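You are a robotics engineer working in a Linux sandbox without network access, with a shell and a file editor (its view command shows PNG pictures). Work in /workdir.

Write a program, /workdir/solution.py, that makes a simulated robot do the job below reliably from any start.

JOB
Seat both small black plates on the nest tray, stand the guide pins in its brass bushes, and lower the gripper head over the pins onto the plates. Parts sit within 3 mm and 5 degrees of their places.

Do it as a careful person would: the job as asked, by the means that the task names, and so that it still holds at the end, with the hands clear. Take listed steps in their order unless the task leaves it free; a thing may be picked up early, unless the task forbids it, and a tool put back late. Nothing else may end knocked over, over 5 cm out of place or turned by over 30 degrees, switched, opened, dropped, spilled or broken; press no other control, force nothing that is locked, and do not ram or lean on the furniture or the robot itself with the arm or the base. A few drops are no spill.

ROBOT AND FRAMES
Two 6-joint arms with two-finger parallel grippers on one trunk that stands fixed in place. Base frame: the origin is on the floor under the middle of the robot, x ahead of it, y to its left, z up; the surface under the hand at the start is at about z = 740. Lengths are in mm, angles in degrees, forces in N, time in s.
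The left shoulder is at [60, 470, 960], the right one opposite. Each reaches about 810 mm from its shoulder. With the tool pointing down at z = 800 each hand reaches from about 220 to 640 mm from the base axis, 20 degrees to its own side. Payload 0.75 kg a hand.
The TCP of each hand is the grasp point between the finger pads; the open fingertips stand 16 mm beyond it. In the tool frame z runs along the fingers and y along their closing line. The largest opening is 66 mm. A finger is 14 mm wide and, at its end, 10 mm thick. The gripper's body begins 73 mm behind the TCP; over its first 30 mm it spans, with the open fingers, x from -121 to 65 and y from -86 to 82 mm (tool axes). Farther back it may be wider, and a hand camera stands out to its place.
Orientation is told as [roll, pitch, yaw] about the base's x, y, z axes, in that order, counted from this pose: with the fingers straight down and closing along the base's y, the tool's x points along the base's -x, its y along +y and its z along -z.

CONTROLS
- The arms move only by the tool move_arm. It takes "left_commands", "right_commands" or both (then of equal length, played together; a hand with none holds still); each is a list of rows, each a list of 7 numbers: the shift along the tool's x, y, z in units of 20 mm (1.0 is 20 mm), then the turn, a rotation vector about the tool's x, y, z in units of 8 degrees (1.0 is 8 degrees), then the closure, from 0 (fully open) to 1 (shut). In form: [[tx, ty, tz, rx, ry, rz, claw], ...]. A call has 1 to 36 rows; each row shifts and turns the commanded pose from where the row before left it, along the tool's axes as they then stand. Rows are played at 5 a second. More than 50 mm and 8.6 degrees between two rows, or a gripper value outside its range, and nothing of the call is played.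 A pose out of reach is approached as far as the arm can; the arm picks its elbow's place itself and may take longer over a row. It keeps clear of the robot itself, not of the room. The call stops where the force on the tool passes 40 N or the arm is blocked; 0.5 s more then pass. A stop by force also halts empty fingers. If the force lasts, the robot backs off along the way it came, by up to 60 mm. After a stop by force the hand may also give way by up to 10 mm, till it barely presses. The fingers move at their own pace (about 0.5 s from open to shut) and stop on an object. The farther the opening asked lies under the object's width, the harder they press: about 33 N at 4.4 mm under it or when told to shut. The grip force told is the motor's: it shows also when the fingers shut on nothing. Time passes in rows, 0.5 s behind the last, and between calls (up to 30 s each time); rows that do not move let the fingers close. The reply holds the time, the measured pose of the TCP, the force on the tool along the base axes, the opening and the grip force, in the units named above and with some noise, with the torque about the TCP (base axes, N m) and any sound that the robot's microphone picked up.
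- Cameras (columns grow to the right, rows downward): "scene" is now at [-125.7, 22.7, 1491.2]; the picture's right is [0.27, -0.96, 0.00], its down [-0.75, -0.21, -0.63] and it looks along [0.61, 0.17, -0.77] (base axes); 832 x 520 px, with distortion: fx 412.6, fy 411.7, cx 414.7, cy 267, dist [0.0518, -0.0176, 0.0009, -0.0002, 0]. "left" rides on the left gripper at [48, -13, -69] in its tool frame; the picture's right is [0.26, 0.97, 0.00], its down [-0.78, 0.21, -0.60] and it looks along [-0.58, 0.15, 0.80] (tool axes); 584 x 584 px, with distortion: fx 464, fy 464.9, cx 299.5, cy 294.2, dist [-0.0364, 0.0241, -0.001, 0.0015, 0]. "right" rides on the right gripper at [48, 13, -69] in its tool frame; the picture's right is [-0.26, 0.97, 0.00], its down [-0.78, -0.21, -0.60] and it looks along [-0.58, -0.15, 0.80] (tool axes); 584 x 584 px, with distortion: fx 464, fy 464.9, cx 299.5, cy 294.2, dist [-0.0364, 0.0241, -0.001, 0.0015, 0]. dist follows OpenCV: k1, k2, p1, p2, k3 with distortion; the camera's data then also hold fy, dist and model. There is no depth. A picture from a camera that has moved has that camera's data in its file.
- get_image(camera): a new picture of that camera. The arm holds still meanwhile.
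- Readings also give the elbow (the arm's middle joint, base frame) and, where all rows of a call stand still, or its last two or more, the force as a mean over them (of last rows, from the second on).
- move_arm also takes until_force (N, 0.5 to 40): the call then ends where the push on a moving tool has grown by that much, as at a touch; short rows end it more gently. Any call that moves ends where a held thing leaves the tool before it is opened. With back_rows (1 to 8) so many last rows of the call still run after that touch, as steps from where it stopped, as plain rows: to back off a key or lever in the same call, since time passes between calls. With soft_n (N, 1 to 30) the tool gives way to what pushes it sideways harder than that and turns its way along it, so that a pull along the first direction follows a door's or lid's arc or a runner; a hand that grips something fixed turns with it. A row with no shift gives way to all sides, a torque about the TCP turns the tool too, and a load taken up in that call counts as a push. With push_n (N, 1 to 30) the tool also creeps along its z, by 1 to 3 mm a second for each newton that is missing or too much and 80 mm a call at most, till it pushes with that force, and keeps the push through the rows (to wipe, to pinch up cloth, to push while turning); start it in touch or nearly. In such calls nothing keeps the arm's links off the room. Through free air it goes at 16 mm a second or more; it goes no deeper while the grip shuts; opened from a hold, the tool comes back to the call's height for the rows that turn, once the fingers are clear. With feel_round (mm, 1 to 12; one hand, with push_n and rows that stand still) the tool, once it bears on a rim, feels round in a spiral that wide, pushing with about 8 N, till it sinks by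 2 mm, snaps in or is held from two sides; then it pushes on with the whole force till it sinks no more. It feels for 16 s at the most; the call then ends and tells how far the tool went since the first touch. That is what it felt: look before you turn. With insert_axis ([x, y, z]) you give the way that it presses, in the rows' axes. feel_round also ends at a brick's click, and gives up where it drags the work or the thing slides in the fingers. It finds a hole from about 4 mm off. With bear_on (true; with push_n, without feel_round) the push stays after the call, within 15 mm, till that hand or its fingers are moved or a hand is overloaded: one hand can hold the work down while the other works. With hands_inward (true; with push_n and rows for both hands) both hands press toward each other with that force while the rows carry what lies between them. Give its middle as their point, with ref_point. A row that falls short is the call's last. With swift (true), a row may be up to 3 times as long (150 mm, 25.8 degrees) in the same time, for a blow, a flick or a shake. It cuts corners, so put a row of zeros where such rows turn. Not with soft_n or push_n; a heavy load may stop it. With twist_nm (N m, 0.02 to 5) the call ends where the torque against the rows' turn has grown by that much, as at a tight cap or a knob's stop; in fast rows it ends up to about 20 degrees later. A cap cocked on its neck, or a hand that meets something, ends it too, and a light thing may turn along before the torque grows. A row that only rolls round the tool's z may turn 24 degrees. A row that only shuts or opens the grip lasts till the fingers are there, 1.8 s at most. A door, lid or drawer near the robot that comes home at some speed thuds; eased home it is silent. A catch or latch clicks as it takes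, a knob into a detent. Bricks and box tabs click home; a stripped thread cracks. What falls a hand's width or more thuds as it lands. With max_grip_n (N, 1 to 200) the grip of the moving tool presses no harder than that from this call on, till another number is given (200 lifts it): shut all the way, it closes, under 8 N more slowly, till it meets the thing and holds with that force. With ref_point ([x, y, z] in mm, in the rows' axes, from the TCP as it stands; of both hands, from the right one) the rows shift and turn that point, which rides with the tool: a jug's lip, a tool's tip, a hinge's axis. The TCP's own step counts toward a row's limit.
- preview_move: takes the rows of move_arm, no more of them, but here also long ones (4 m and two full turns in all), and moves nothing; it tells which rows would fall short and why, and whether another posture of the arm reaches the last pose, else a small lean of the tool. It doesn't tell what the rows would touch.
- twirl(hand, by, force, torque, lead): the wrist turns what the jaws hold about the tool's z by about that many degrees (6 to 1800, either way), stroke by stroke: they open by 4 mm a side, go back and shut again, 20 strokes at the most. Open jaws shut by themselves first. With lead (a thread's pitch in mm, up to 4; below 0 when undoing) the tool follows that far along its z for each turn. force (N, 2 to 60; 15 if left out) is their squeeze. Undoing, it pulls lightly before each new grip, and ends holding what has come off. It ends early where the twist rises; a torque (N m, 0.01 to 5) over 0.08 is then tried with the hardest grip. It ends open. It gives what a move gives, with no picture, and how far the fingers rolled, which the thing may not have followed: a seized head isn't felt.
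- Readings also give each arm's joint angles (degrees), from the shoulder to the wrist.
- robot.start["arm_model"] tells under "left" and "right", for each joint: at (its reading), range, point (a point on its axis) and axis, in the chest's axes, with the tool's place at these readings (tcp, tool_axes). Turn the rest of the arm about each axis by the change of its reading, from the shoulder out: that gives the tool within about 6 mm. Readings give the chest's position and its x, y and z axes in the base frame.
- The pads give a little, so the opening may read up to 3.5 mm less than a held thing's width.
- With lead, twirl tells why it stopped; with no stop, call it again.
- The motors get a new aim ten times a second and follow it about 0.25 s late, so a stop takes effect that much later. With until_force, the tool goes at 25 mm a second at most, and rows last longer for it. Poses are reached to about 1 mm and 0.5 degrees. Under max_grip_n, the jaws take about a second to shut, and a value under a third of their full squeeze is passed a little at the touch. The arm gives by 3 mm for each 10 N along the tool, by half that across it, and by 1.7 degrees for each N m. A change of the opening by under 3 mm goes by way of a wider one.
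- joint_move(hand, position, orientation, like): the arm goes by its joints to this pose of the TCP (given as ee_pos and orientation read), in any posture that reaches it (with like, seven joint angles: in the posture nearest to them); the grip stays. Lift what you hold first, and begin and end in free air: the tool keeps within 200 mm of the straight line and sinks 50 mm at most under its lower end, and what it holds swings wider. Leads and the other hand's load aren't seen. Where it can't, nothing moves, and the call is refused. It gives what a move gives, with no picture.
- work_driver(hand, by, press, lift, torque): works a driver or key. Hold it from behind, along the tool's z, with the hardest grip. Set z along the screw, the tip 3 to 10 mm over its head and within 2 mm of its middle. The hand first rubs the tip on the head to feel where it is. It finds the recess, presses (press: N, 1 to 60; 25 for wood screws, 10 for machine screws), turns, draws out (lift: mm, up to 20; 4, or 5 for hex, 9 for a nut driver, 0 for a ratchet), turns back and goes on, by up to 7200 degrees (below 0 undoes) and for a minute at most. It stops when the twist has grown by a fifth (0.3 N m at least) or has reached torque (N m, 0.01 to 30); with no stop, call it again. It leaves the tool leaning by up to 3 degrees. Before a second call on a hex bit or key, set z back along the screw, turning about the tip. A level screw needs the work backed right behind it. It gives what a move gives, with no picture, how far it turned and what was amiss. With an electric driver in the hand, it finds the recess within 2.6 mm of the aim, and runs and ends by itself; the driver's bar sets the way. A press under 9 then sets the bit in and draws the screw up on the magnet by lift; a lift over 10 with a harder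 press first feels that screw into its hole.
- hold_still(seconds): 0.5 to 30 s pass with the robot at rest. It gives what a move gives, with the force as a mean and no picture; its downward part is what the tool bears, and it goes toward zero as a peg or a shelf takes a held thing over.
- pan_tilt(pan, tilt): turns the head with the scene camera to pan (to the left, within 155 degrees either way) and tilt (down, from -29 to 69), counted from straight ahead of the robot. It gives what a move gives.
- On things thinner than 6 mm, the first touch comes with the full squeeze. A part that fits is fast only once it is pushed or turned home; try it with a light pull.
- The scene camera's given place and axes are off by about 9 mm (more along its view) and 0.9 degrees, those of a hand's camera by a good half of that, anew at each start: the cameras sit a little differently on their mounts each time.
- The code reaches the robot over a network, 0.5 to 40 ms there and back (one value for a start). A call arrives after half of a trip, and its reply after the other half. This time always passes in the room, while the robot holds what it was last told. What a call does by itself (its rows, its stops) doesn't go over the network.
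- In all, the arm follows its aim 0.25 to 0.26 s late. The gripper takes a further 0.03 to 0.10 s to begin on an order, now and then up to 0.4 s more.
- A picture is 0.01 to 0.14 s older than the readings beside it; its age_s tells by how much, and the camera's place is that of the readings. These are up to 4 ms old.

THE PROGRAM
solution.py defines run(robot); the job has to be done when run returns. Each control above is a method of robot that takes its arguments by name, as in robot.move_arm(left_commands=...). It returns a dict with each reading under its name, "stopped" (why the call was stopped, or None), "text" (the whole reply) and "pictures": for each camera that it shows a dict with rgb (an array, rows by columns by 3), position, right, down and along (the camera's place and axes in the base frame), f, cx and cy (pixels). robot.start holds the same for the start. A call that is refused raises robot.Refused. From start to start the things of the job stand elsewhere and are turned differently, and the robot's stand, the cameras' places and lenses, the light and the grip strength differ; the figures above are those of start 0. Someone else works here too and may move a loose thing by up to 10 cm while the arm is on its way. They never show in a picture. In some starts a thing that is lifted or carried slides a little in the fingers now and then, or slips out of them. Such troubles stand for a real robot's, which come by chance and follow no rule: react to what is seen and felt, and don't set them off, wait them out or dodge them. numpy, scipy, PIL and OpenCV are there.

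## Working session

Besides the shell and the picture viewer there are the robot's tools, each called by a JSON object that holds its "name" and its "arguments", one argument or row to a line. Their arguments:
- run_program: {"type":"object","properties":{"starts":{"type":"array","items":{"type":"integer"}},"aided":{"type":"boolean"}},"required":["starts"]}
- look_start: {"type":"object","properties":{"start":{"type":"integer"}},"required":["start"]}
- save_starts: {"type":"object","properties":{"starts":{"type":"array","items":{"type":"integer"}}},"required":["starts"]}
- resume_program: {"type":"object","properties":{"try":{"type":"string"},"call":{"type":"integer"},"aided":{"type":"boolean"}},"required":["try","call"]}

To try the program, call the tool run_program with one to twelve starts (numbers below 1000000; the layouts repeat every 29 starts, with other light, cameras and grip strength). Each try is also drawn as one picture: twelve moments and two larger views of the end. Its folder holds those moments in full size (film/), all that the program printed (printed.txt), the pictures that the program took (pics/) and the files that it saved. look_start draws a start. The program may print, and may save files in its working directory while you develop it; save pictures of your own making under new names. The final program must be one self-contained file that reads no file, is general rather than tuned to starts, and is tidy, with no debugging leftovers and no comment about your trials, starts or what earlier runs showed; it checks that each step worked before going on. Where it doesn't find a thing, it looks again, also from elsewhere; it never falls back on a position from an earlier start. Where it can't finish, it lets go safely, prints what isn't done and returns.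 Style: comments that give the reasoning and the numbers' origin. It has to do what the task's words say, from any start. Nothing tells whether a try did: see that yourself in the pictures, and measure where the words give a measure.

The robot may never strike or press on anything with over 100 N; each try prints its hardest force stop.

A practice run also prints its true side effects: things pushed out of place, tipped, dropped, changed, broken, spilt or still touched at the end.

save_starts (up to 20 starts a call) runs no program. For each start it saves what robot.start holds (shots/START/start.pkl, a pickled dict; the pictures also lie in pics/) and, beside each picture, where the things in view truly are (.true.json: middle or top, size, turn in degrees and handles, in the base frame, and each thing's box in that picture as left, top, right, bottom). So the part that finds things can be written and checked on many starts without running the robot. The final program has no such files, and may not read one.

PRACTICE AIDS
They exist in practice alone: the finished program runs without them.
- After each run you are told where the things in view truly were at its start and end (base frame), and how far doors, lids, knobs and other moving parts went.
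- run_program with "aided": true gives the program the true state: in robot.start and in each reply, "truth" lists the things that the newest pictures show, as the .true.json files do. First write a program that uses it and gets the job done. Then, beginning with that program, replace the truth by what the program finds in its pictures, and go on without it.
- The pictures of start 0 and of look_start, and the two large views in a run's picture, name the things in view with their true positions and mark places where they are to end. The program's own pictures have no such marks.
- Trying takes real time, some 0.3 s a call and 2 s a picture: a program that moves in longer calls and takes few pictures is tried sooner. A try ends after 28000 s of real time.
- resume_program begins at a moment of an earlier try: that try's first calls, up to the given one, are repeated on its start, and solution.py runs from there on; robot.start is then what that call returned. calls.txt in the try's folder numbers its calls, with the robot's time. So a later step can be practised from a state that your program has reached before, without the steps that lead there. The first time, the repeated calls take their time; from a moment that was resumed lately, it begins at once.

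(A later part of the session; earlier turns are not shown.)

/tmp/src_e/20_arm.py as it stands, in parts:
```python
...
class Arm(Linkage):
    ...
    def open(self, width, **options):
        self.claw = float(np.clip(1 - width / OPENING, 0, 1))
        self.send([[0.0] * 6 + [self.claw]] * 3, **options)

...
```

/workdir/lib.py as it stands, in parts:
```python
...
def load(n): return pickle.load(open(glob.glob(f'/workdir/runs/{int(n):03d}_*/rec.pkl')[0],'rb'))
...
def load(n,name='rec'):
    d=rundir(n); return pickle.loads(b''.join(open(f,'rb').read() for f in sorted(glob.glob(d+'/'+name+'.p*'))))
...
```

View /workdir/runs/049_start1011/film.png

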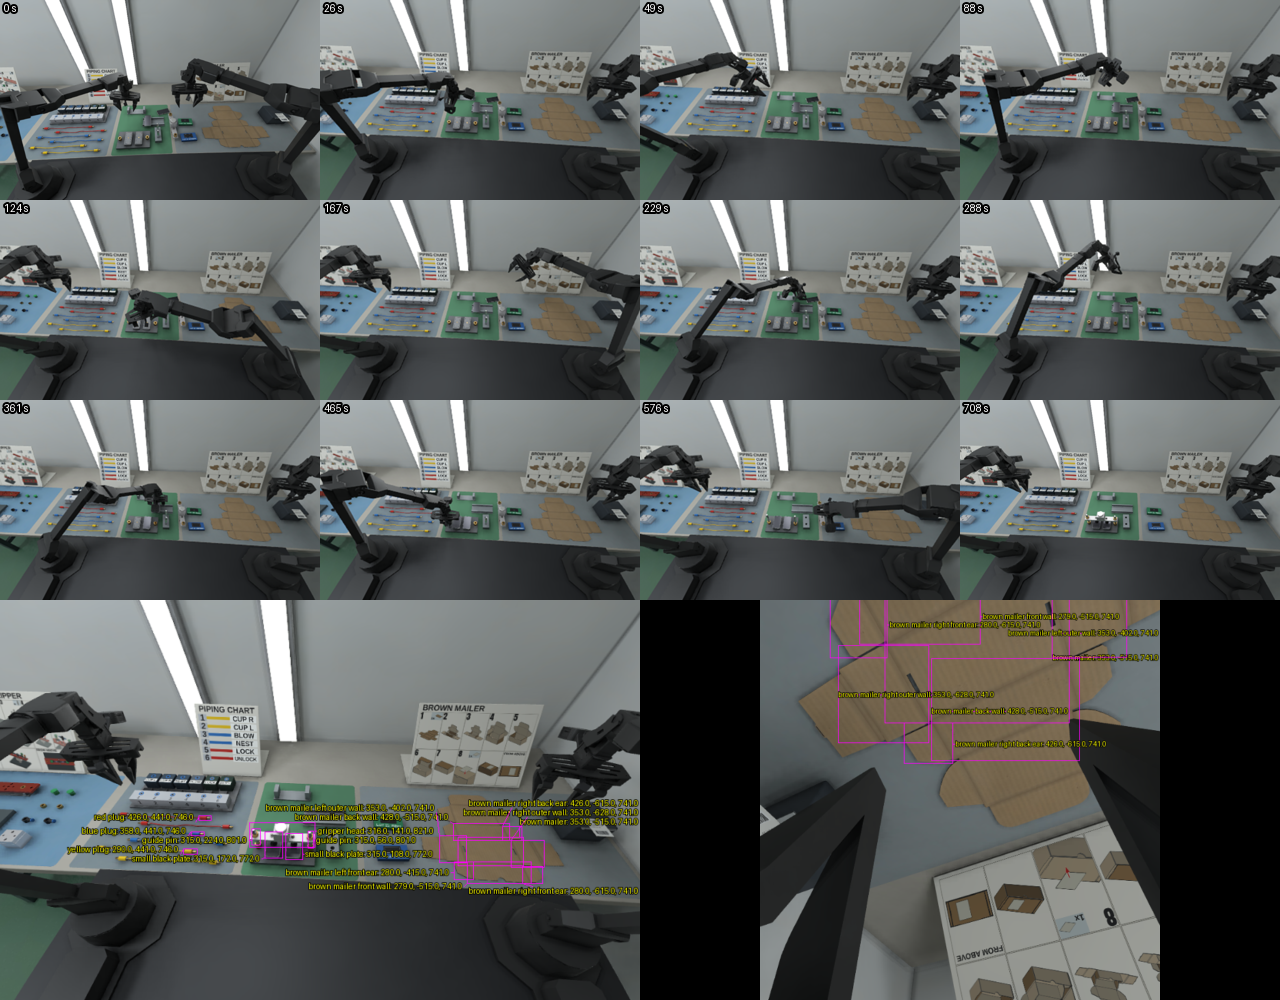

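{"name": "run_program", "arguments": {
  "starts": [1019,1021,1024,1025,1026,1027,1028,1030,1034,1036]
}}

```text
start 1019: the program ran to its end; ended at 1121 s after 454 calls; force stops 0; side effects: none; picture: runs/050_start1019/film.png
truly, at the start (base frame, mm): small black plate middle [453.0, 194.0, 744.0], turned 52.0 degrees; guide pin middle [313.0, -84.0, 792.0], turned -80.0 degrees; small black plate middle [568.0, 7.0, 744.0], turned -106.0 degrees; guide pin middle [363.0, -75.0, 792.0], turned -80.0 degrees; gripper head middle [628.0, 160.0, 785.0], turned 85.0 degrees; pin block middle [338.0, -80.0, 752.0], turned -80.0 degrees; case middle [320.0, -205.0, 748.0], turned -87.0 degrees; ribbed rest middle [455.0, 15.0, 748.0], turned -90.0 degrees; nest tray middle [315.0, 140.0, 757.0], turned -90.0 degrees; case middle [440.0, -205.0, 748.0], turned -92.0 degrees; blue plug middle [324.0, 351.0, 746.0], turned -90.0 degrees; red plug middle [392.0, 351.0, 746.0], turned -90.0 degrees; yellow plug middle [256.0, 351.0, 746.0], turned -90.0 degrees; blue plug middle [358.0, 441.0, 746.0], turned -90.0 degrees; yellow plug middle [290.0, 441.0, 746.0], turned -90.0 degrees; parking stand middle [555.0, 145.0, 761.0], turned -90.0 degrees
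truly, at the end (base frame, mm): small black plate middle [315.0, 108.0, 772.0], turned 90.0 degrees; guide pin middle [255.0, 208.0, 759.0], turned 35.0 degrees; small black plate middle [315.0, 172.0, 772.0], turned 90.0 degrees; guide pin middle [362.0, -75.0, 792.0], turned -80.0 degrees; gripper head middle [628.0, 160.0, 785.0], turned 85.0 degrees; brown mailer middle [353.0, -515.0, 741.0], turned -90.0 degrees; blue plug middle [358.0, 441.0, 746.0], turned -90.0 degrees; brown mailer front wall middle [279.0, -515.0, 741.0], turned to 0.0 degrees (shut 90.0, open 0.0); yellow plug middle [290.0, 441.0, 746.0], turned -90.0 degrees; red plug middle [426.0, 441.0, 746.0], turned -90.0 degrees; brown mailer right front ear middle [280.0, -615.0, 741.0], turned to -0.0 degrees (shut 90.0, open 0.0); brown mailer back wall middle [428.0, -515.0, 741.0], turned to -0.0 degrees (shut 90.0, open 0.0); brown mailer right outer wall middle [353.0, -628.0, 741.0], turned to -0.0 degrees (shut 90.0, open 0.0); brown mailer left front ear middle [280.0, -415.0, 741.0], turned to -0.0 degrees (shut 90.0, open 0.0); brown mailer left outer wall middle [353.0, -402.0, 741.0], turned to -0.0 degrees (shut 90.0, open 0.0); brown mailer right back ear middle [426.0, -615.0, 741.0], turned to 0.0 degrees (shut 90.0, open 0.0)
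truly, parts that move: brown mailer front wall turns from 90 (shut) to 0 (open) degrees: 0 at the start, 0 to 0 on the way, 0 at the end; brown mailer back wall turns from 90 (shut) to 0 (open) degrees: -0 at the start, -0 to -0 on the way, -0 at the end; brown mailer right front ear turns from 90 (shut) to 0 (open) degrees: -0 at the start, -0 to -0 on the way, -0 at the end; brown mailer left front ear turns from 90 (shut) to 0 (open) degrees: -0 at the start, -0 to -0 on the way, -0 at the end; brown mailer right outer wall turns from 90 (shut) to 0 (open) degrees: -0 at the start, -0 to -0 on the way, -0 at the end; brown mailer left outer wall turns from 90 (shut) to 0 (open) degrees: -0 at the start, -0 to -0 on the way, -0 at the end; brown mailer right back ear turns from 90 (shut) to 0 (open) degrees: 0 at the start, 0 to 0 on the way, 0 at the end; brown mailer left back ear turns from 90 (shut) to 0 (open) degrees: 0 at the start, 0 to 0 on the way, 0 at the end
Trouble: the pin isn't where it was put.
Trouble: the fingers didn't get hold of the pin.
Trouble: the fingers didn't get hold of the pin.
Trouble: the fingers didn't get hold of the pin.
Trouble: the fingers didn't get hold of the pin.
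Trouble: the fingers didn't get hold of the pin.
Trouble: the fingers didn't get hold of the pin.
Trouble: the fingers didn't get hold of the pin.
Stopped because too much has gone wrong. Not in place: pin, head.

start 1021: the program ran to its end; ended at 765 s after 344 calls; force stops 0; side effects: none; picture: runs/050_start1021/film.png
truly, at the start (base frame, mm): small black plate middle [343.0, -209.0, 753.0], turned 0.0 degrees; guide pin middle [326.0, -83.0, 792.0], turned -85.0 degrees; small black plate middle [530.0, -160.0, 744.0], turned 102.0 degrees; guide pin middle [376.0, -78.0, 792.0], turned -85.0 degrees; gripper head middle [535.0, 187.0, 785.0], turned -112.0 degrees; nest tray middle [365.0, 90.0, 757.0], turned -90.0 degrees; pin block middle [351.0, -81.0, 752.0], turned -85.0 degrees; yellow plug middle [306.0, 301.0, 746.0], turned -90.0 degrees; blue plug middle [374.0, 301.0, 746.0], turned -90.0 degrees; case middle [337.0, -289.0, 748.0], turned -70.0 degrees; red plug middle [442.0, 301.0, 746.0], turned -90.0 degrees; ribbed rest middle [505.0, -35.0, 748.0], turned -90.0 degrees; case middle [490.0, -255.0, 748.0], turned -92.0 degrees; parking stand middle [605.0, 95.0, 761.0], turned -90.0 degrees; yellow plug middle [340.0, 391.0, 746.0], turned -90.0 degrees; blue plug middle [408.0, 391.0, 746.0], turned -90.0 degrees
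truly, at the end (base frame, mm): small black plate middle [365.0, 122.0, 772.0], turned 90.0 degrees; guide pin middle [365.0, 174.0, 801.0], turned -28.0 degrees; small black plate middle [365.0, 58.0, 772.0], turned 90.0 degrees; guide pin middle [365.0, 6.0, 801.0], turned -96.0 degrees; gripper head middle [365.0, 89.0, 821.0], turned 90.0 degrees; brown mailer front wall middle [329.0, -565.0, 741.0], turned to 0.0 degrees (shut 90.0, open 0.0); brown mailer left front ear middle [330.0, -465.0, 741.0], turned to -0.0 degrees (shut 90.0, open 0.0); brown mailer middle [403.0, -565.0, 741.0], turned -90.0 degrees; brown mailer left outer wall middle [403.0, -452.0, 741.0], turned to -0.0 degrees (shut 90.0, open 0.0); brown mailer left wall top middle [403.0, -420.0, 741.0], turned to -0.0 degrees (shut 90.0, open 0.0); yellow plug middle [340.0, 391.0, 746.0], turned -90.0 degrees; brown mailer right front ear middle [330.0, -665.0, 741.0], turned to -0.0 degrees (shut 90.0, open 0.0); blue plug middle [408.0, 391.0, 746.0], turned -90.0 degrees; brown mailer left inner wall middle [403.0, -389.0, 741.0], turned to -0.0 degrees (shut 90.0, open 0.0); brown mailer back wall middle [478.0, -565.0, 741.0], turned to -0.0 degrees (shut 90.0, open 0.0); brown mailer left back ear middle [476.0, -465.0, 741.0], turned to 0.0 degrees (shut 90.0, open 0.0)
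truly, parts that move: brown mailer front wall turns from 90 (shut) to 0 (open) degrees: 0 at the start, 0 to 0 on the way, 0 at the end; brown mailer left front ear turns from 90 (shut) to 0 (open) degrees: -0 at the start, -0 to -0 on the way, -0 at the end; brown mailer left outer wall turns from 90 (shut) to 0 (open) degrees: -0 at the start, -0 to -0 on the way, -0 at the end; brown mailer left wall top turns from 90 (shut) to 0 (open) degrees: -0 at the start, -0 to -0 on the way, -0 at the end; brown mailer right front ear turns from 90 (shut) to 0 (open) degrees: -0 at the start, -0 to -0 on the way, -0 at the end; brown mailer left inner wall turns from 90 (shut) to 0 (open) degrees: -0 at the start, -0 to -0 on the way, -0 at the end; brown mailer back wall turns from 90 (shut) to 0 (open) degrees: -0 at the start, -0 to -0 on the way, -0 at the end; brown mailer left back ear turns from 90 (shut) to 0 (open) degrees: 0 at the start, 0 to 0 on the way, 0 at the end
The plates are seated, the pins stand in the bushes, and the head rests on the plates.

start 1024: the program ran to its end; ended at 930 s after 361 calls; force stops 0; side effects: none; picture: runs/050_start1024/film.png
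truly, at the start (base frame, mm): small black plate middle [509.0, 190.0, 760.0], turned -94.0 degrees; guide pin middle [353.0, -22.0, 792.0], turned -76.0 degrees; small black plate middle [520.0, 80.0, 755.0], turned -171.0 degrees; guide pin middle [402.0, -10.0, 792.0], turned -76.0 degrees; gripper head middle [710.0, 132.0, 760.0], turned -157.0 degrees; red plug middle [442.0, 402.0, 746.0], turned -90.0 degrees; blue plug middle [374.0, 402.0, 746.0], turned -90.0 degrees; pin block middle [378.0, -16.0, 752.0], turned -76.0 degrees; case middle [370.0, -155.0, 748.0], turned -87.0 degrees; yellow plug middle [306.0, 402.0, 746.0], turned -90.0 degrees; blue plug middle [408.0, 492.0, 746.0], turned -90.0 degrees; red plug middle [476.0, 492.0, 746.0], turned -90.0 degrees; yellow plug middle [340.0, 492.0, 746.0], turned -90.0 degrees; nest tray middle [365.0, 190.0, 757.0], turned -90.0 degrees; ribbed rest middle [506.0, 150.0, 748.0], turned -94.0 degrees; case middle [490.0, -155.0, 748.0], turned -92.0 degrees
truly, at the end (base frame, mm): small black plate middle [365.0, 223.0, 772.0], turned -90.0 degrees; guide pin middle [365.0, 107.0, 801.0], turned 28.0 degrees; small black plate middle [365.0, 158.0, 772.0], turned -90.0 degrees; guide pin middle [365.0, 275.0, 801.0], turned 76.0 degrees; gripper head middle [365.0, 191.0, 821.0], turned -91.0 degrees; yellow plug middle [340.0, 492.0, 746.0], turned -90.0 degrees; brown mailer right front ear middle [330.0, -564.0, 741.0], turned to -0.0 degrees (shut 90.0, open 0.0); brown mailer front wall middle [329.0, -465.0, 741.0], turned to 0.0 degrees (shut 90.0, open 0.0); blue plug middle [408.0, 492.0, 746.0], turned -90.0 degrees; brown mailer middle [403.0, -465.0, 741.0], turned -90.0 degrees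; brown mailer right outer wall middle [403.0, -577.0, 741.0], turned to -0.0 degrees (shut 90.0, open 0.0); yellow plug middle [306.0, 402.0, 746.0], turned -90.0 degrees; blue plug middle [374.0, 402.0, 746.0], turned -90.0 degrees; brown mailer right wall top middle [403.0, -610.0, 741.0], turned to -0.0 degrees (shut 90.0, open 0.0); red plug middle [476.0, 492.0, 746.0], turned -90.0 degrees; brown mailer right inner wall middle [403.0, -641.0, 741.0], turned to -0.0 degrees (shut 90.0, open 0.0)
truly, parts that move: brown mailer left inner wall turns from 90 (shut) to 0 (open) degrees: -0 at the start, -0 to -0 on the way, -0 at the end; brown mailer right front ear turns from 90 (shut) to 0 (open) degrees: -0 at the start, -0 to -0 on the way, -0 at the end; brown mailer front wall turns from 90 (shut) to 0 (open) degrees: 0 at the start, 0 to 0 on the way, 0 at the end; brown mailer right outer wall turns from 90 (shut) to 0 (open) degrees: -0 at the start, -0 to -0 on the way, -0 at the end; brown mailer right wall top turns from 90 (shut) to 0 (open) degrees: -0 at the start, -0 to -0 on the way, -0 at the end; brown mailer right inner wall turns from 90 (shut) to 0 (open) degrees: -0 at the start, -0 to -0 on the way, -0 at the end; brown mailer left front ear turns from 90 (shut) to 0 (open) degrees: -0 at the start, -0 to -0 on the way, -0 at the end; brown mailer right back ear turns from 90 (shut) to 0 (open) degrees: 0 at the start, 0 to 0 on the way, 0 at the end
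Trouble: the plate doesn't sit in its place.
The plates are seated, the pins stand in the bushes, and the head rests on the plates.

start 1025: the program ran to its end; ended at 747 s after 304 calls; force stops 0; side effects: none; picture: runs/050_start1025/film.png
truly, at the start (base frame, mm): small black plate middle [472.0, -51.0, 754.0], turned -176.0 degrees; guide pin middle [315.0, -56.0, 792.0], turned -107.0 degrees; small black plate middle [590.0, -99.0, 744.0], turned -75.0 degrees; guide pin middle [363.0, -71.0, 792.0], turned -107.0 degrees; gripper head middle [696.0, 201.0, 760.0], turned -26.0 degrees; nest tray middle [365.0, 90.0, 757.0], turned -90.0 degrees; blue plug middle [374.0, 301.0, 746.0], turned -90.0 degrees; red plug middle [442.0, 301.0, 746.0], turned -90.0 degrees; yellow plug middle [306.0, 301.0, 746.0], turned -90.0 degrees; ribbed rest middle [510.0, -7.0, 748.0], turned -86.0 degrees; pin block middle [339.0, -64.0, 752.0], turned -107.0 degrees; parking stand middle [603.0, 95.0, 761.0], turned -88.0 degrees; blue plug middle [408.0, 391.0, 746.0], turned -90.0 degrees; yellow plug middle [340.0, 391.0, 746.0], turned -90.0 degrees; red plug middle [476.0, 391.0, 746.0], turned -90.0 degrees; case middle [370.0, -255.0, 748.0], turned -87.0 degrees
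truly, at the end (base frame, mm): small black plate middle [365.0, 122.0, 772.0], turned 90.0 degrees; guide pin middle [365.0, 174.0, 801.0], turned -88.0 degrees; small black plate middle [365.0, 58.0, 772.0], turned -90.0 degrees; guide pin middle [365.0, 6.0, 801.0], turned -32.0 degrees; gripper head middle [365.0, 90.0, 821.0], turned -90.0 degrees; brown mailer front wall middle [329.0, -565.0, 741.0], turned to 0.0 degrees (shut 90.0, open 0.0); brown mailer left front ear middle [330.0, -465.0, 741.0], turned to -0.0 degrees (shut 90.0, open 0.0); brown mailer middle [403.0, -565.0, 741.0], turned -90.0 degrees; brown mailer left outer wall middle [403.0, -452.0, 741.0], turned to -0.0 degrees (shut 90.0, open 0.0); yellow plug middle [340.0, 391.0, 746.0], turned -90.0 degrees; brown mailer left wall top middle [403.0, -420.0, 741.0], turned to -0.0 degrees (shut 90.0, open 0.0); blue plug middle [408.0, 391.0, 746.0], turned -90.0 degrees; brown mailer right front ear middle [330.0, -665.0, 741.0], turned to -0.0 degrees (shut 90.0, open 0.0); brown mailer left inner wall middle [403.0, -389.0, 741.0], turned to -0.0 degrees (shut 90.0, open 0.0); brown mailer back wall middle [478.0, -565.0, 741.0], turned to -0.0 degrees (shut 90.0, open 0.0); brown mailer left back ear middle [476.0, -465.0, 741.0], turned to 0.0 degrees (shut 90.0, open 0.0)
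truly, parts that move: brown mailer front wall turns from 90 (shut) to 0 (open) degrees: 0 at the start, 0 to 0 on the way, 0 at the end; brown mailer left front ear turns from 90 (shut) to 0 (open) degrees: -0 at the start, -0 to -0 on the way, -0 at the end; brown mailer left outer wall turns from 90 (shut) to 0 (open) degrees: -0 at the start, -0 to -0 on the way, -0 at the end; brown mailer left wall top turns from 90 (shut) to 0 (open) degrees: -0 at the start, -0 to -0 on the way, -0 at the end; brown mailer right front ear turns from 90 (shut) to 0 (open) degrees: -0 at the start, -0 to -0 on the way, -0 at the end; brown mailer left inner wall turns from 90 (shut) to 0 (open) degrees: -0 at the start, -0 to -0 on the way, -0 at the end; brown mailer back wall turns from 90 (shut) to 0 (open) degrees: -0 at the start, -0 to -0 on the way, -0 at the end; brown mailer left back ear turns from 90 (shut) to 0 (open) degrees: 0 at the start, 0 to 0 on the way, 0 at the end
The plates are seated, the pins stand in the bushes, and the head rests on the plates.

start 1026: the program ran to its end; ended at 747 s after 316 calls; force stops 0; side effects: none; picture: runs/050_start1026/film.png
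truly, at the start (base frame, mm): small black plate middle [556.0, 41.0, 744.0], turned -28.0 degrees; guide pin middle [282.0, -8.0, 792.0], turned -110.0 degrees; small black plate middle [438.0, -32.0, 752.0], turned 59.0 degrees; guide pin middle [329.0, -25.0, 792.0], turned -110.0 degrees; gripper head middle [478.0, 321.0, 760.0], turned -148.0 degrees; pin block middle [306.0, -16.0, 752.0], turned -110.0 degrees; case middle [320.0, -155.0, 748.0], turned -87.0 degrees; nest tray middle [315.0, 190.0, 757.0], turned -90.0 degrees; case middle [440.0, -155.0, 748.0], turned -92.0 degrees; ribbed rest middle [446.0, 69.0, 748.0], turned -87.0 degrees; blue plug middle [324.0, 401.0, 746.0], turned -90.0 degrees; red plug middle [392.0, 401.0, 746.0], turned -90.0 degrees; yellow plug middle [256.0, 401.0, 746.0], turned -90.0 degrees; brown mailer left inner wall middle [353.0, -289.0, 741.0], turned to -0.0 degrees (shut 90.0, open 0.0); brown mailer left wall top middle [353.0, -320.0, 741.0], turned to -0.0 degrees (shut 90.0, open 0.0); parking stand middle [555.0, 195.0, 761.0], turned -90.0 degrees
truly, at the end (base frame, mm): small black plate middle [315.0, 158.0, 772.0], turned 90.0 degrees; guide pin middle [315.0, 106.0, 801.0], turned 90.0 degrees; small black plate middle [315.0, 222.0, 772.0], turned 90.0 degrees; guide pin middle [315.0, 274.0, 801.0], turned 90.0 degrees; gripper head middle [314.0, 191.0, 821.0], turned -90.0 degrees; blue plug middle [358.0, 491.0, 746.0], turned -90.0 degrees; yellow plug middle [290.0, 491.0, 746.0], turned -90.0 degrees; brown mailer middle [353.0, -465.0, 741.0], turned -90.0 degrees; brown mailer right outer wall middle [353.0, -578.0, 741.0], turned to -0.0 degrees (shut 90.0, open 0.0); brown mailer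 right front ear middle [280.0, -565.0, 741.0], turned to -0.0 degrees (shut 90.0, open 0.0); brown mailer front wall middle [279.0, -465.0, 741.0], turned to 0.0 degrees (shut 90.0, open 0.0); red plug middle [426.0, 491.0, 746.0], turned -90.0 degrees; brown mailer right wall top middle [353.0, -610.0, 741.0], turned to -0.0 degrees (shut 90.0, open 0.0); brown mailer right back ear middle [426.0, -565.0, 741.0], turned to 0.0 degrees (shut 90.0, open 0.0); blue plug middle [324.0, 401.0, 746.0], turned -90.0 degrees; brown mailer back wall middle [428.0, -465.0, 741.0], turned to -0.0 degrees (shut 90.0, open 0.0)
truly, parts that move: brown mailer left inner wall turns from 90 (shut) to 0 (open) degrees: -0 at the start, -0 to -0 on the way, -0 at the end; brown mailer left wall top turns from 90 (shut) to 0 (open) degrees: -0 at the start, -0 to -0 on the way, -0 at the end; brown mailer right outer wall turns from 90 (shut) to 0 (open) degrees: -0 at the start, -0 to -0 on the way, -0 at the end; brown mailer right front ear turns from 90 (shut) to 0 (open) degrees: -0 at the start, -0 to -0 on the way, -0 at the end; brown mailer front wall turns from 90 (shut) to 0 (open) degrees: 0 at the start, 0 to 0 on the way, 0 at the end; brown mailer right wall top turns from 90 (shut) to 0 (open) degrees: -0 at the start, -0 to -0 on the way, -0 at the end; brown mailer right back ear turns from 90 (shut) to 0 (open) degrees: 0 at the start, 0 to 0 on the way, 0 at the end; brown mailer back wall turns from 90 (shut) to 0 (open) degrees: -0 at the start, -0 to -0 on the way, -0 at the end
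The plates are seated, the pins stand in the bushes, and the head rests on the plates.

start 1027: the program ran to its end; ended at 711 s after 286 calls; force stops 0; side effects: none; picture: runs/050_start1027/film.png
truly, at the start (base frame, mm): small black plate middle [466.0, 229.0, 757.0], turned -5.0 degrees; guide pin middle [320.0, 29.0, 792.0], turned -111.0 degrees; small black plate middle [331.0, -86.0, 753.0], turned 39.0 degrees; guide pin middle [367.0, 11.0, 792.0], turned -111.0 degrees; gripper head middle [682.0, 225.0, 788.0], turned 123.0 degrees; nest tray middle [365.0, 190.0, 757.0], turned -90.0 degrees; red plug middle [442.0, 401.0, 746.0], turned -90.0 degrees; ribbed rest middle [495.0, 171.0, 748.0], turned -91.0 degrees; blue plug middle [374.0, 401.0, 746.0], turned -90.0 degrees; pin block middle [343.0, 20.0, 752.0], turned -111.0 degrees; yellow plug middle [306.0, 401.0, 746.0], turned -90.0 degrees; case middle [355.0, -161.0, 748.0], turned -96.0 degrees; parking stand middle [622.0, 241.0, 761.0], turned -103.0 degrees; blue plug middle [408.0, 491.0, 746.0], turned -90.0 degrees; red plug middle [476.0, 491.0, 746.0], turned -90.0 degrees; yellow plug middle [340.0, 491.0, 746.0], turned -90.0 degrees
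truly, at the end (base frame, mm): small black plate middle [365.0, 158.0, 772.0], turned -90.0 degrees; guide pin middle [365.0, 105.0, 801.0], turned 90.0 degrees; small black plate middle [365.0, 222.0, 772.0], turned -90.0 degrees; guide pin middle [365.0, 273.0, 801.0], turned 75.0 degrees; gripper head middle [365.0, 189.0, 821.0], turned -90.0 degrees; yellow plug middle [340.0, 491.0, 746.0], turned -90.0 degrees; brown mailer right front ear middle [330.0, -565.0, 741.0], turned to -0.0 degrees (shut 90.0, open 0.0); brown mailer front wall middle [329.0, -465.0, 741.0], turned to 0.0 degrees (shut 90.0, open 0.0); blue plug middle [408.0, 491.0, 746.0], turned -90.0 degrees; brown mailer middle [403.0, -465.0, 741.0], turned -90.0 degrees; brown mailer right outer wall middle [403.0, -578.0, 741.0], turned to -0.0 degrees (shut 90.0, open 0.0); yellow plug middle [306.0, 401.0, 746.0], turned -90.0 degrees; brown mailer right wall top middle [403.0, -610.0, 741.0], turned to -0.0 degrees (shut 90.0, open 0.0); blue plug middle [374.0, 401.0, 746.0], turned -90.0 degrees; brown mailer right inner wall middle [403.0, -641.0, 741.0], turned to -0.0 degrees (shut 90.0, open 0.0); red plug middle [476.0, 491.0, 746.0], turned -90.0 degrees
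truly, parts that move: brown mailer right front ear turns from 90 (shut) to 0 (open) degrees: -0 at the start, -0 to -0 on the way, -0 at the end; brown mailer front wall turns from 90 (shut) to 0 (open) degrees: 0 at the start, 0 to 0 on the way, 0 at the end; brown mailer right outer wall turns from 90 (shut) to 0 (open) degrees: -0 at the start, -0 to -0 on the way, -0 at the end; brown mailer right wall top turns from 90 (shut) to 0 (open) degrees: -0 at the start, -0 to -0 on the way, -0 at the end; brown mailer right inner wall turns from 90 (shut) to 0 (open) degrees: -0 at the start, -0 to -0 on the way, -0 at the end; brown mailer left front ear turns from 90 (shut) to 0 (open) degrees: -0 at the start, -0 to -0 on the way, -0 at the end; brown mailer right back ear turns from 90 (shut) to 0 (open) degrees: 0 at the start, 0 to 0 on the way, 0 at the end; brown mailer back wall turns from 90 (shut) to 0 (open) degrees: -0 at the start, -0 to -0 on the way, -0 at the end
The plates are seated, the pins stand in the bushes, and the head rests on the plates.

start 1028: the program ran to its end; ended at 1000 s after 399 calls; force stops 0; side effects: none; picture: runs/050_start1028/film.png
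truly, at the start (base frame, mm): small black plate middle [444.0, 85.0, 752.0], turned 83.0 degrees; guide pin middle [279.0, -41.0, 792.0], turned -81.0 degrees; small black plate middle [525.0, -57.0, 752.0], turned 156.0 degrees; guide pin middle [328.0, -33.0, 792.0], turned -81.0 degrees; gripper head middle [638.0, 135.0, 789.0], turned -29.0 degrees; pin block middle [304.0, -37.0, 752.0], turned -81.0 degrees; nest tray middle [315.0, 140.0, 757.0], turned -90.0 degrees; case middle [320.0, -205.0, 748.0], turned -87.0 degrees; case middle [440.0, -205.0, 748.0], turned -92.0 degrees; ribbed rest middle [456.0, -11.0, 748.0], turned -82.0 degrees; yellow plug middle [256.0, 351.0, 746.0], turned -90.0 degrees; blue plug middle [324.0, 351.0, 746.0], turned -90.0 degrees; brown mailer left inner wall middle [353.0, -339.0, 741.0], turned to -0.0 degrees (shut 90.0, open 0.0); red plug middle [392.0, 351.0, 746.0], turned -90.0 degrees; brown mailer left wall top middle [353.0, -370.0, 741.0], turned to -0.0 degrees (shut 90.0, open 0.0); parking stand middle [564.0, 117.0, 761.0], turned -107.0 degrees
truly, at the end (base frame, mm): small black plate middle [315.0, 172.0, 772.0], turned -90.0 degrees; guide pin middle [314.0, 56.0, 801.0], turned -129.0 degrees; small black plate middle [315.0, 108.0, 772.0], turned 90.0 degrees; guide pin middle [314.0, 224.0, 801.0], turned 74.0 degrees; gripper head middle [313.0, 140.0, 821.0], turned 90.0 degrees; brown mailer middle [353.0, -515.0, 741.0], turned -90.0 degrees; brown mailer front wall middle [279.0, -515.0, 741.0], turned to 0.0 degrees (shut 90.0, open 0.0); blue plug middle [358.0, 441.0, 746.0], turned -90.0 degrees; yellow plug middle [290.0, 441.0, 746.0], turned -90.0 degrees; brown mailer back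 wall middle [428.0, -515.0, 741.0], turned to -0.0 degrees (shut 90.0, open 0.0); brown mailer right front ear middle [280.0, -615.0, 741.0], turned to -0.0 degrees (shut 90.0, open 0.0); red plug middle [426.0, 441.0, 746.0], turned -90.0 degrees; brown mailer right outer wall middle [353.0, -628.0, 741.0], turned to -0.0 degrees (shut 90.0, open 0.0); brown mailer left front ear middle [280.0, -415.0, 741.0], turned to -0.0 degrees (shut 90.0, open 0.0); brown mailer left outer wall middle [353.0, -402.0, 741.0], turned to -0.0 degrees (shut 90.0, open 0.0); brown mailer right back ear middle [426.0, -615.0, 741.0], turned to 0.0 degrees (shut 90.0, open 0.0)
truly, parts that move: brown mailer left inner wall turns from 90 (shut) to 0 (open) degrees: -0 at the start, -0 to -0 on the way, -0 at the end; brown mailer left wall top turns from 90 (shut) to 0 (open) degrees: -0 at the start, -0 to -0 on the way, -0 at the end; brown mailer front wall turns from 90 (shut) to 0 (open) degrees: 0 at the start, 0 to 0 on the way, 0 at the end; brown mailer back wall turns from 90 (shut) to 0 (open) degrees: -0 at the start, -0 to -0 on the way, -0 at the end; brown mailer right front ear turns from 90 (shut) to 0 (open) degrees: -0 at the start, -0 to -0 on the way, -0 at the end; brown mailer right outer wall turns from 90 (shut) to 0 (open) degrees: -0 at the start, -0 to -0 on the way, -0 at the end; brown mailer left front ear turns from 90 (shut) to 0 (open) degrees: -0 at the start, -0 to -0 on the way, -0 at the end; brown mailer left outer wall turns from 90 (shut) to 0 (open) degrees: -0 at the start, -0 to -0 on the way, -0 at the end
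Trouble: the plate slipped out of the fingers.
Trouble: the fingers didn't get hold of the pin.
The plates are seated, the pins stand in the bushes, and the head rests on the plates.

start 1030: the program ran to its end; ended at 972 s after 420 calls; force stops 0; side effects: none; picture: runs/050_start1030/film.png
truly, at the start (base frame, mm): small black plate middle [509.0, 84.0, 760.0], turned -90.0 degrees; guide pin middle [371.0, -6.0, 792.0], turned -89.0 degrees; small black plate middle [564.0, 17.0, 755.0], turned -80.0 degrees; guide pin middle [421.0, -5.0, 792.0], turned -89.0 degrees; gripper head middle [561.0, 254.0, 789.0], turned -12.0 degrees; nest tray middle [365.0, 190.0, 757.0], turned -90.0 degrees; red plug middle [442.0, 401.0, 746.0], turned -90.0 degrees; blue plug middle [374.0, 401.0, 746.0], turned -90.0 degrees; case middle [370.0, -155.0, 748.0], turned -87.0 degrees; yellow plug middle [306.0, 401.0, 746.0], turned -90.0 degrees; pin block middle [396.0, -5.0, 752.0], turned -89.0 degrees; parking stand middle [606.0, 228.0, 761.0], turned -78.0 degrees; blue plug middle [408.0, 491.0, 746.0], turned -90.0 degrees; red plug middle [476.0, 491.0, 746.0], turned -90.0 degrees; yellow plug middle [340.0, 491.0, 746.0], turned -90.0 degrees; case middle [490.0, -155.0, 748.0], turned -92.0 degrees
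truly, at the end (base frame, mm): small black plate middle [365.0, 222.0, 772.0], turned -90.0 degrees; guide pin middle [365.0, 274.0, 801.0], turned -59.0 degrees; small black plate middle [365.0, 158.0, 772.0], turned -90.0 degrees; guide pin middle [365.0, 106.0, 801.0], turned 0.0 degrees; gripper head middle [366.0, 190.0, 821.0], turned 90.0 degrees; yellow plug middle [340.0, 491.0, 746.0], turned -90.0 degrees; brown mailer right front ear middle [330.0, -565.0, 741.0], turned to -0.0 degrees (shut 90.0, open 0.0); brown mailer front wall middle [329.0, -465.0, 741.0], turned to 0.0 degrees (shut 90.0, open 0.0); blue plug middle [408.0, 491.0, 746.0], turned -90.0 degrees; brown mailer middle [403.0, -465.0, 741.0], turned -90.0 degrees; brown mailer right outer wall middle [403.0, -578.0, 741.0], turned to -0.0 degrees (shut 90.0, open 0.0); yellow plug middle [306.0, 401.0, 746.0], turned -90.0 degrees; brown mailer right wall top middle [403.0, -610.0, 741.0], turned to -0.0 degrees (shut 90.0, open 0.0); blue plug middle [374.0, 401.0, 746.0], turned -90.0 degrees; brown mailer right inner wall middle [403.0, -641.0, 741.0], turned to -0.0 degrees (shut 90.0, open 0.0); brown mailer left front ear middle [330.0, -365.0, 741.0], turned to -0.0 degrees (shut 90.0, open 0.0)
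truly, parts that move: brown mailer left inner wall turns from 90 (shut) to 0 (open) degrees: -0 at the start, -0 to -0 on the way, -0 at the end; brown mailer right front ear turns from 90 (shut) to 0 (open) degrees: -0 at the start, -0 to -0 on the way, -0 at the end; brown mailer front wall turns from 90 (shut) to 0 (open) degrees: 0 at the start, 0 to 0 on the way, 0 at the end; brown mailer right outer wall turns from 90 (shut) to 0 (open) degrees: -0 at the start, -0 to -0 on the way, -0 at the end; brown mailer right wall top turns from 90 (shut) to 0 (open) degrees: -0 at the start, -0 to -0 on the way, -0 at the end; brown mailer right inner wall turns from 90 (shut) to 0 (open) degrees: -0 at the start, -0 to -0 on the way, -0 at the end; brown mailer right back ear turns from 90 (shut) to 0 (open) degrees: 0 at the start, 0 to 0 on the way, 0 at the end; brown mailer left front ear turns from 90 (shut) to 0 (open) degrees: -0 at the start, -0 to -0 on the way, -0 at the end
Trouble: the plate couldn't be brought to its place as it was held.
Trouble: the plate doesn't sit in its place.
Trouble: the plate slipped out of the fingers.
The plates are seated, the pins stand in the bushes, and the head rests on the plates.

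start 1034: the program ran to its end; ended at 687 s after 297 calls; force stops 0; side effects: none; picture: runs/050_start1034/film.png
truly, at the start (base frame, mm): small black plate middle [502.0, 93.0, 744.0], turned -43.0 degrees; guide pin middle [323.0, -102.0, 792.0], turned -83.0 degrees; small black plate middle [493.0, -210.0, 752.0], turned 50.0 degrees; guide pin middle [373.0, -96.0, 792.0], turned -83.0 degrees; gripper head middle [620.0, -69.0, 785.0], turned -111.0 degrees; nest tray middle [365.0, 90.0, 757.0], turned -90.0 degrees; case middle [370.0, -255.0, 748.0], turned -87.0 degrees; pin block middle [348.0, -99.0, 752.0], turned -83.0 degrees; case middle [476.0, -287.0, 748.0], turned -97.0 degrees; ribbed rest middle [505.0, -35.0, 748.0], turned -90.0 degrees; blue plug middle [374.0, 302.0, 746.0], turned -90.0 degrees; yellow plug middle [306.0, 302.0, 746.0], turned -90.0 degrees; brown mailer left inner wall middle [403.0, -389.0, 741.0], turned to -0.0 degrees (shut 90.0, open 0.0); red plug middle [442.0, 302.0, 746.0], turned -90.0 degrees; parking stand middle [605.0, 95.0, 761.0], turned -90.0 degrees; brown mailer left wall top middle [403.0, -420.0, 741.0], turned to -0.0 degrees (shut 90.0, open 0.0)
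truly, at the end (base frame, mm): small black plate middle [365.0, 122.0, 772.0], turned -90.0 degrees; guide pin middle [364.0, 7.0, 801.0], turned 89.0 degrees; small black plate middle [365.0, 58.0, 772.0], turned 90.0 degrees; guide pin middle [364.0, 175.0, 801.0], turned 12.0 degrees; gripper head middle [364.0, 92.0, 821.0], turned -90.0 degrees; brown mailer front wall middle [329.0, -565.0, 741.0], turned to 0.0 degrees (shut 90.0, open 0.0); brown mailer left front ear middle [330.0, -465.0, 741.0], turned to -0.0 degrees (shut 90.0, open 0.0); brown mailer middle [403.0, -565.0, 741.0], turned -90.0 degrees; brown mailer left outer wall middle [403.0, -452.0, 741.0], turned to -0.0 degrees (shut 90.0, open 0.0); yellow plug middle [340.0, 392.0, 746.0], turned -90.0 degrees; brown mailer left wall top middle [403.0, -420.0, 741.0], turned to -0.0 degrees (shut 90.0, open 0.0); blue plug middle [408.0, 392.0, 746.0], turned -90.0 degrees; brown mailer right front ear middle [330.0, -664.0, 741.0], turned to -0.0 degrees (shut 90.0, open 0.0); brown mailer left inner wall middle [403.0, -389.0, 741.0], turned to -0.0 degrees (shut 90.0, open 0.0); brown mailer back wall middle [478.0, -565.0, 741.0], turned to -0.0 degrees (shut 90.0, open 0.0); brown mailer left back ear middle [476.0, -465.0, 741.0], turned to 0.0 degrees (shut 90.0, open 0.0)
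truly, parts that move: brown mailer left inner wall turns from 90 (shut) to 0 (open) degrees: -0 at the start, -0 to -0 on the way, -0 at the end; brown mailer left wall top turns from 90 (shut) to 0 (open) degrees: -0 at the start, -0 to -0 on the way, -0 at the end; brown mailer front wall turns from 90 (shut) to 0 (open) degrees: 0 at the start, 0 to 0 on the way, 0 at the end; brown mailer left front ear turns from 90 (shut) to 0 (open) degrees: -0 at the start, -0 to -0 on the way, -0 at the end; brown mailer left outer wall turns from 90 (shut) to 0 (open) degrees: -0 at the start, -0 to -0 on the way, -0 at the end; brown mailer right front ear turns from 90 (shut) to 0 (open) degrees: -0 at the start, -0 to -0 on the way, -0 at the end; brown mailer back wall turns from 90 (shut) to 0 (open) degrees: -0 at the start, -0 to -0 on the way, -0 at the end; brown mailer left back ear turns from 90 (shut) to 0 (open) degrees: 0 at the start, 0 to 0 on the way, 0 at the end
Trouble: the plate is no longer where it was.
The plates are seated, the pins stand in the bushes, and the head rests on the plates.

start 1036: the program ran to its end; ended at 640 s after 265 calls; force stops 0; side effects: none; picture: runs/050_start1036/film.png
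truly, at the start (base frame, mm): small black plate middle [455.0, 91.0, 744.0], turned -118.0 degrees; guide pin middle [305.0, -65.0, 792.0], turned -89.0 degrees; small black plate middle [412.0, -218.0, 752.0], turned -173.0 degrees; guide pin middle [355.0, -64.0, 792.0], turned -89.0 degrees; gripper head middle [625.0, -81.0, 785.0], turned -175.0 degrees; nest tray middle [315.0, 90.0, 757.0], turned -90.0 degrees; pin block middle [330.0, -64.0, 752.0], turned -89.0 degrees; case middle [320.0, -255.0, 748.0], turned -87.0 degrees; ribbed rest middle [455.0, -35.0, 748.0], turned -90.0 degrees; parking stand middle [555.0, 95.0, 761.0], turned -90.0 degrees; case middle [458.0, -299.0, 748.0], turned -88.0 degrees; blue plug middle [324.0, 301.0, 746.0], turned -90.0 degrees; red plug middle [392.0, 301.0, 746.0], turned -90.0 degrees; yellow plug middle [256.0, 301.0, 746.0], turned -90.0 degrees; brown mailer left inner wall middle [353.0, -389.0, 741.0], turned to -0.0 degrees (shut 90.0, open 0.0); brown mailer left wall top middle [353.0, -420.0, 741.0], turned to -0.0 degrees (shut 90.0, open 0.0)
truly, at the end (base frame, mm): small black plate middle [315.0, 122.0, 772.0], turned -90.0 degrees; guide pin middle [315.0, 174.0, 801.0], turned -87.0 degrees; small black plate middle [315.0, 58.0, 772.0], turned -90.0 degrees; guide pin middle [315.0, 6.0, 801.0], turned -90.0 degrees; gripper head middle [314.0, 90.0, 821.0], turned -90.0 degrees; brown mailer middle [353.0, -565.0, 741.0], turned -90.0 degrees; brown mailer left outer wall middle [353.0, -452.0, 741.0], turned to -0.0 degrees (shut 90.0, open 0.0); brown mailer front wall middle [279.0, -565.0, 741.0], turned to 0.0 degrees (shut 90.0, open 0.0); brown mailer left front ear middle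 [280.0, -465.0, 741.0], turned to -0.0 degrees (shut 90.0, open 0.0); brown mailer left wall top middle [353.0, -420.0, 741.0], turned to -0.0 degrees (shut 90.0, open 0.0); brown mailer back wall middle [428.0, -565.0, 741.0], turned to -0.0 degrees (shut 90.0, open 0.0); brown mailer left back ear middle [426.0, -465.0, 741.0], turned to 0.0 degrees (shut 90.0, open 0.0); blue plug middle [358.0, 391.0, 746.0], turned -90.0 degrees; yellow plug middle [290.0, 391.0, 746.0], turned -90.0 degrees; brown mailer left inner wall middle [353.0, -389.0, 741.0], turned to -0.0 degrees (shut 90.0, open 0.0); red plug middle [426.0, 391.0, 746.0], turned -90.0 degrees
truly, parts that move: brown mailer left inner wall turns from 90 (shut) to 0 (open) degrees: -0 at the start, -0 to -0 on the way, -0 at the end; brown mailer left wall top turns from 90 (shut) to 0 (open) degrees: -0 at the start, -0 to -0 on the way, -0 at the end; brown mailer front wall turns from 90 (shut) to 0 (open) degrees: 0 at the start, 0 to 0 on the way, 0 at the end; brown mailer left outer wall turns from 90 (shut) to 0 (open) degrees: -0 at the start, -0 to -0 on the way, -0 at the end; brown mailer left front ear turns from 90 (shut) to 0 (open) degrees: -0 at the start, -0 to -0 on the way, -0 at the end; brown mailer back wall turns from 90 (shut) to 0 (open) degrees: -0 at the start, -0 to -0 on the way, -0 at the end; brown mailer left back ear turns from 90 (shut) to 0 (open) degrees: 0 at the start, 0 to 0 on the way, 0 at the end; brown mailer right front ear turns from 90 (shut) to 0 (open) degrees: -0 at the start, -0 to -0 on the way, -0 at the end
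The plates are seated, the pins stand in the bushes, and the head rests on the plates.
```

```bash
cd /workdir/runs/050_start1019 && ls | head; ls pics | wc -l; ls pics/*.png | sed 's/pics.//; s/.png//' | tr '\n' ' '; echo; head -c 600 calls.txt; echo; sed -n 175,215p calls.txt | cut -c1-210; cat ../../grid.py | head -30
```

```text
calls.txt
film
film.png
pics
printed.txt
solution.py
188
000_left 000_right 000_scene 005_scene 009_left 013_left 017_left 021_left 025_left 029_left 033_left 037_left 042_left 047_left 052_left 058_right 062_right 066_right 069_right 073_right 076_right 080_right 085_right 089_right 092_right 100_left 107_left 112_left 118_left 120_left 125_left 136_left 143_left 148_left 152_left 157_left 164_left 171_left 179_left 184_left 189_left 196_left 216_left 228_left 235_left 238_left 241_left 245_left 248_left 251_left 256_left 260_left 264_left 269_right 272_right 276_right 280_right 283_right 288_left 291_left 294_left 297_left 300_left 303_left 308_right 311_right 314_right 318_right 322_right 329_left 342_left 345_left 348_left 354_left 369_left 372_left 376_left 381_left 395_left 399_left 402_left 407_left 420_left 423_left 426_left 431_left 449_left 452_left 455_left 460_left 475_left 479_left 482_left 489_right 
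1 2.8 s move_arm
2 6.5 s move_arm
3 7.6 s pan_tilt
4 7.7 s get_image
5 18.6 s move_arm
6 19.6 s hold_still
7 19.6 s get_image
8 27.2 s move_arm
9 28.2 s hold_still
10 28.2 s get_image
11 33.1 s move_arm
12 34.1 s hold_still
13 34.1 s get_image
14 39.0 s move_arm
15 40.0 s hold_still
16 40.0 s get_image
17 45.0 s move_arm
18 46.0 s hold_still
19 46.0 s get_image
20 51.6 s move_arm
21 52.6 s hold_still
22 52.6 s get_image
23 60.4 s move_arm
24 61.4 s hold_still
25 61.4 s get_image
26 68.8 s move_arm
27 69.8 s hold_still
28 69.8 s get_image
29 78.6 s move_arm
30 81.3 s move_arm
31 82.3 s hold_sti
175 404.6 s move_arm
176 405.5 s move_arm
177 406.5 s move_arm
178 407.4 s move_arm
179 408.3 s move_arm
180 409.2 s move_arm
181 410.2 s move_arm
182 415.3 s move_arm
183 417.2 s move_arm
184 418.2 s hold_still
185 418.2 s get_image
186 420.3 s move_arm
187 439.8 s move_arm
188 441.6 s move_arm
189 443.1 s move_arm
190 444.0 s move_arm
191 444.9 s move_arm
192 450.5 s move_arm
193 452.6 s move_arm
194 455.3 s move_arm
195 456.3 s hold_still
196 456.3 s get_image
197 457.8 s hold_still
198 459.1 s move_arm
199 460.4 s move_arm
200 465.6 s move_arm
201 466.6 s hold_still
202 466.6 s get_image
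203 471.1 s move_arm
204 472.1 s hold_still
205 472.1 s get_image
206 477.7 s move_arm
207 478.7 s hold_still
208 478.7 s get_image
209 500.8 s move_arm
210 501.8 s hold_still
211 501.8 s get_image
212 505.9 s move_arm
213 506.9 s hold_still
214 506.9 s get_image
215 514.2 s move_arm
import sys,cv2,numpy as np,os
# grid.py out cols scale files...
out,cols,s=sys.argv[1],int(sys.argv[2]),float(sys.argv[3])
T=[]
for f in sys.argv[4:]:
    im=cv2.imread(f); im=cv2.resize(im,None,fx=s,fy=s,interpolation=cv2.INTER_AREA if s<1 else cv2.INTER_CUBIC)
    cv2.putText(im,os.path.basename(f)[:-4],(3,14),0,0.5,(0,255,255),1); T.append(im)
H=max(t.shape[0] for t in T);W=max(t.shape[1] for t in T)
T=[np.pad(t,((0,H-t.shape[0]),(0,W-t.shape[1]),(0,0))) for t in T]
while len(T)%cols: T.append(T[0]*0)
cv2.imwrite(out,np.vstack([np.hstack(T[i:i+cols]) for i in range(0,len(T),cols)]))
```

```bash
cd /workdir && P=runs/050_start1019/pics; python grid.py v/a.png 4 0.68 $P/{171,179,184,189,196,216,228,235,238,241,245,248}_left.png; for f in 171 179 184 189 196 216 228; do python - <<EOF
import json
d=json.load(open('$P/${f}_left.json')); print($f,[round(x) for x in d['position']],[round(x,2) for x in d['along']])
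EOF
done; sed -n 140,235p runs/050_start1019/calls.txt | awk '{printf "%s:%s:%s ", $1,$2,substr($4,1,4)}'
```

```text
171 [289, -2, 952] [0.26, -0.7, -0.66]
179 [294, -24, 854] [0.26, -0.7, -0.67]
184 [295, -25, 924] [0.26, -0.7, -0.67]
189 [262, 198, 930] [0.65, 0.34, -0.68]
196 [227, 194, 887] [0.66, 0.33, -0.68]
216 [271, 201, 930] [0.63, 0.36, -0.69]
228 [248, 190, 950] [0.63, 0.35, -0.69]
140:337.4:move 141:338.7:move 142:339.7:hold 143:339.7:get_ 144:341.1:move 145:342.0:move 146:342.9:move 147:347.1:move 148:348.0:move 149:349.0:hold 150:349.0:get_ 151:350.5:move 152:353.0:move 153:353.9:move 154:354.9:hold 155:354.9:get_ 156:357.5:move 157:361.5:move 158:362.8:move 159:363.8:hold 160:363.8:get_ 161:365.7:move 162:387.8:move 163:390.7:move 164:391.7:hold 165:392.7:hold 166:392.7:get_ 167:393.9:move 168:394.8:move 169:395.7:move 170:398.2:move 171:399.5:move 172:401.2:move 173:402.8:move 174:403.7:move 175:404.6:move 176:405.5:move 177:406.5:move 178:407.4:move 179:408.3:move 180:409.2:move 181:410.2:move 182:415.3:move 183:417.2:move 184:418.2:hold 185:418.2:get_ 186:420.3:move 187:439.8:move 188:441.6:move 189:443.1:move 190:444.0:move 191:444.9:move 192:450.5:move 193:452.6:move 194:455.3:move 195:456.3:hold 196:456.3:get_ 197:457.8:hold 198:459.1:move 199:460.4:move 200:465.6:move 201:466.6:hold 202:466.6:get_ 203:471.1:move 204:472.1:hold 205:472.1:get_ 206:477.7:move 207:478.7:hold 208:478.7:get_ 209:500.8:move 210:501.8:hold 211:501.8:get_ 212:505.9:move 213:506.9:hold 214:506.9:get_ 215:514.2:move 216:515.2:hold 217:515.2:get_ 218:524.2:move 219:526.9:move 220:527.9:hold 221:527.9:get_ 222:537.0:move 223:540.2:move 224:541.2:hold 225:541.2:get_ 226:550.4:move 227:552.9:move 228:553.9:hold 229:553.9:get_ 230:559.3:move 231:564.6:move 232:565.6:hold 233:565.6:get_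 234:572.2:move 235:573.2:hold 
```

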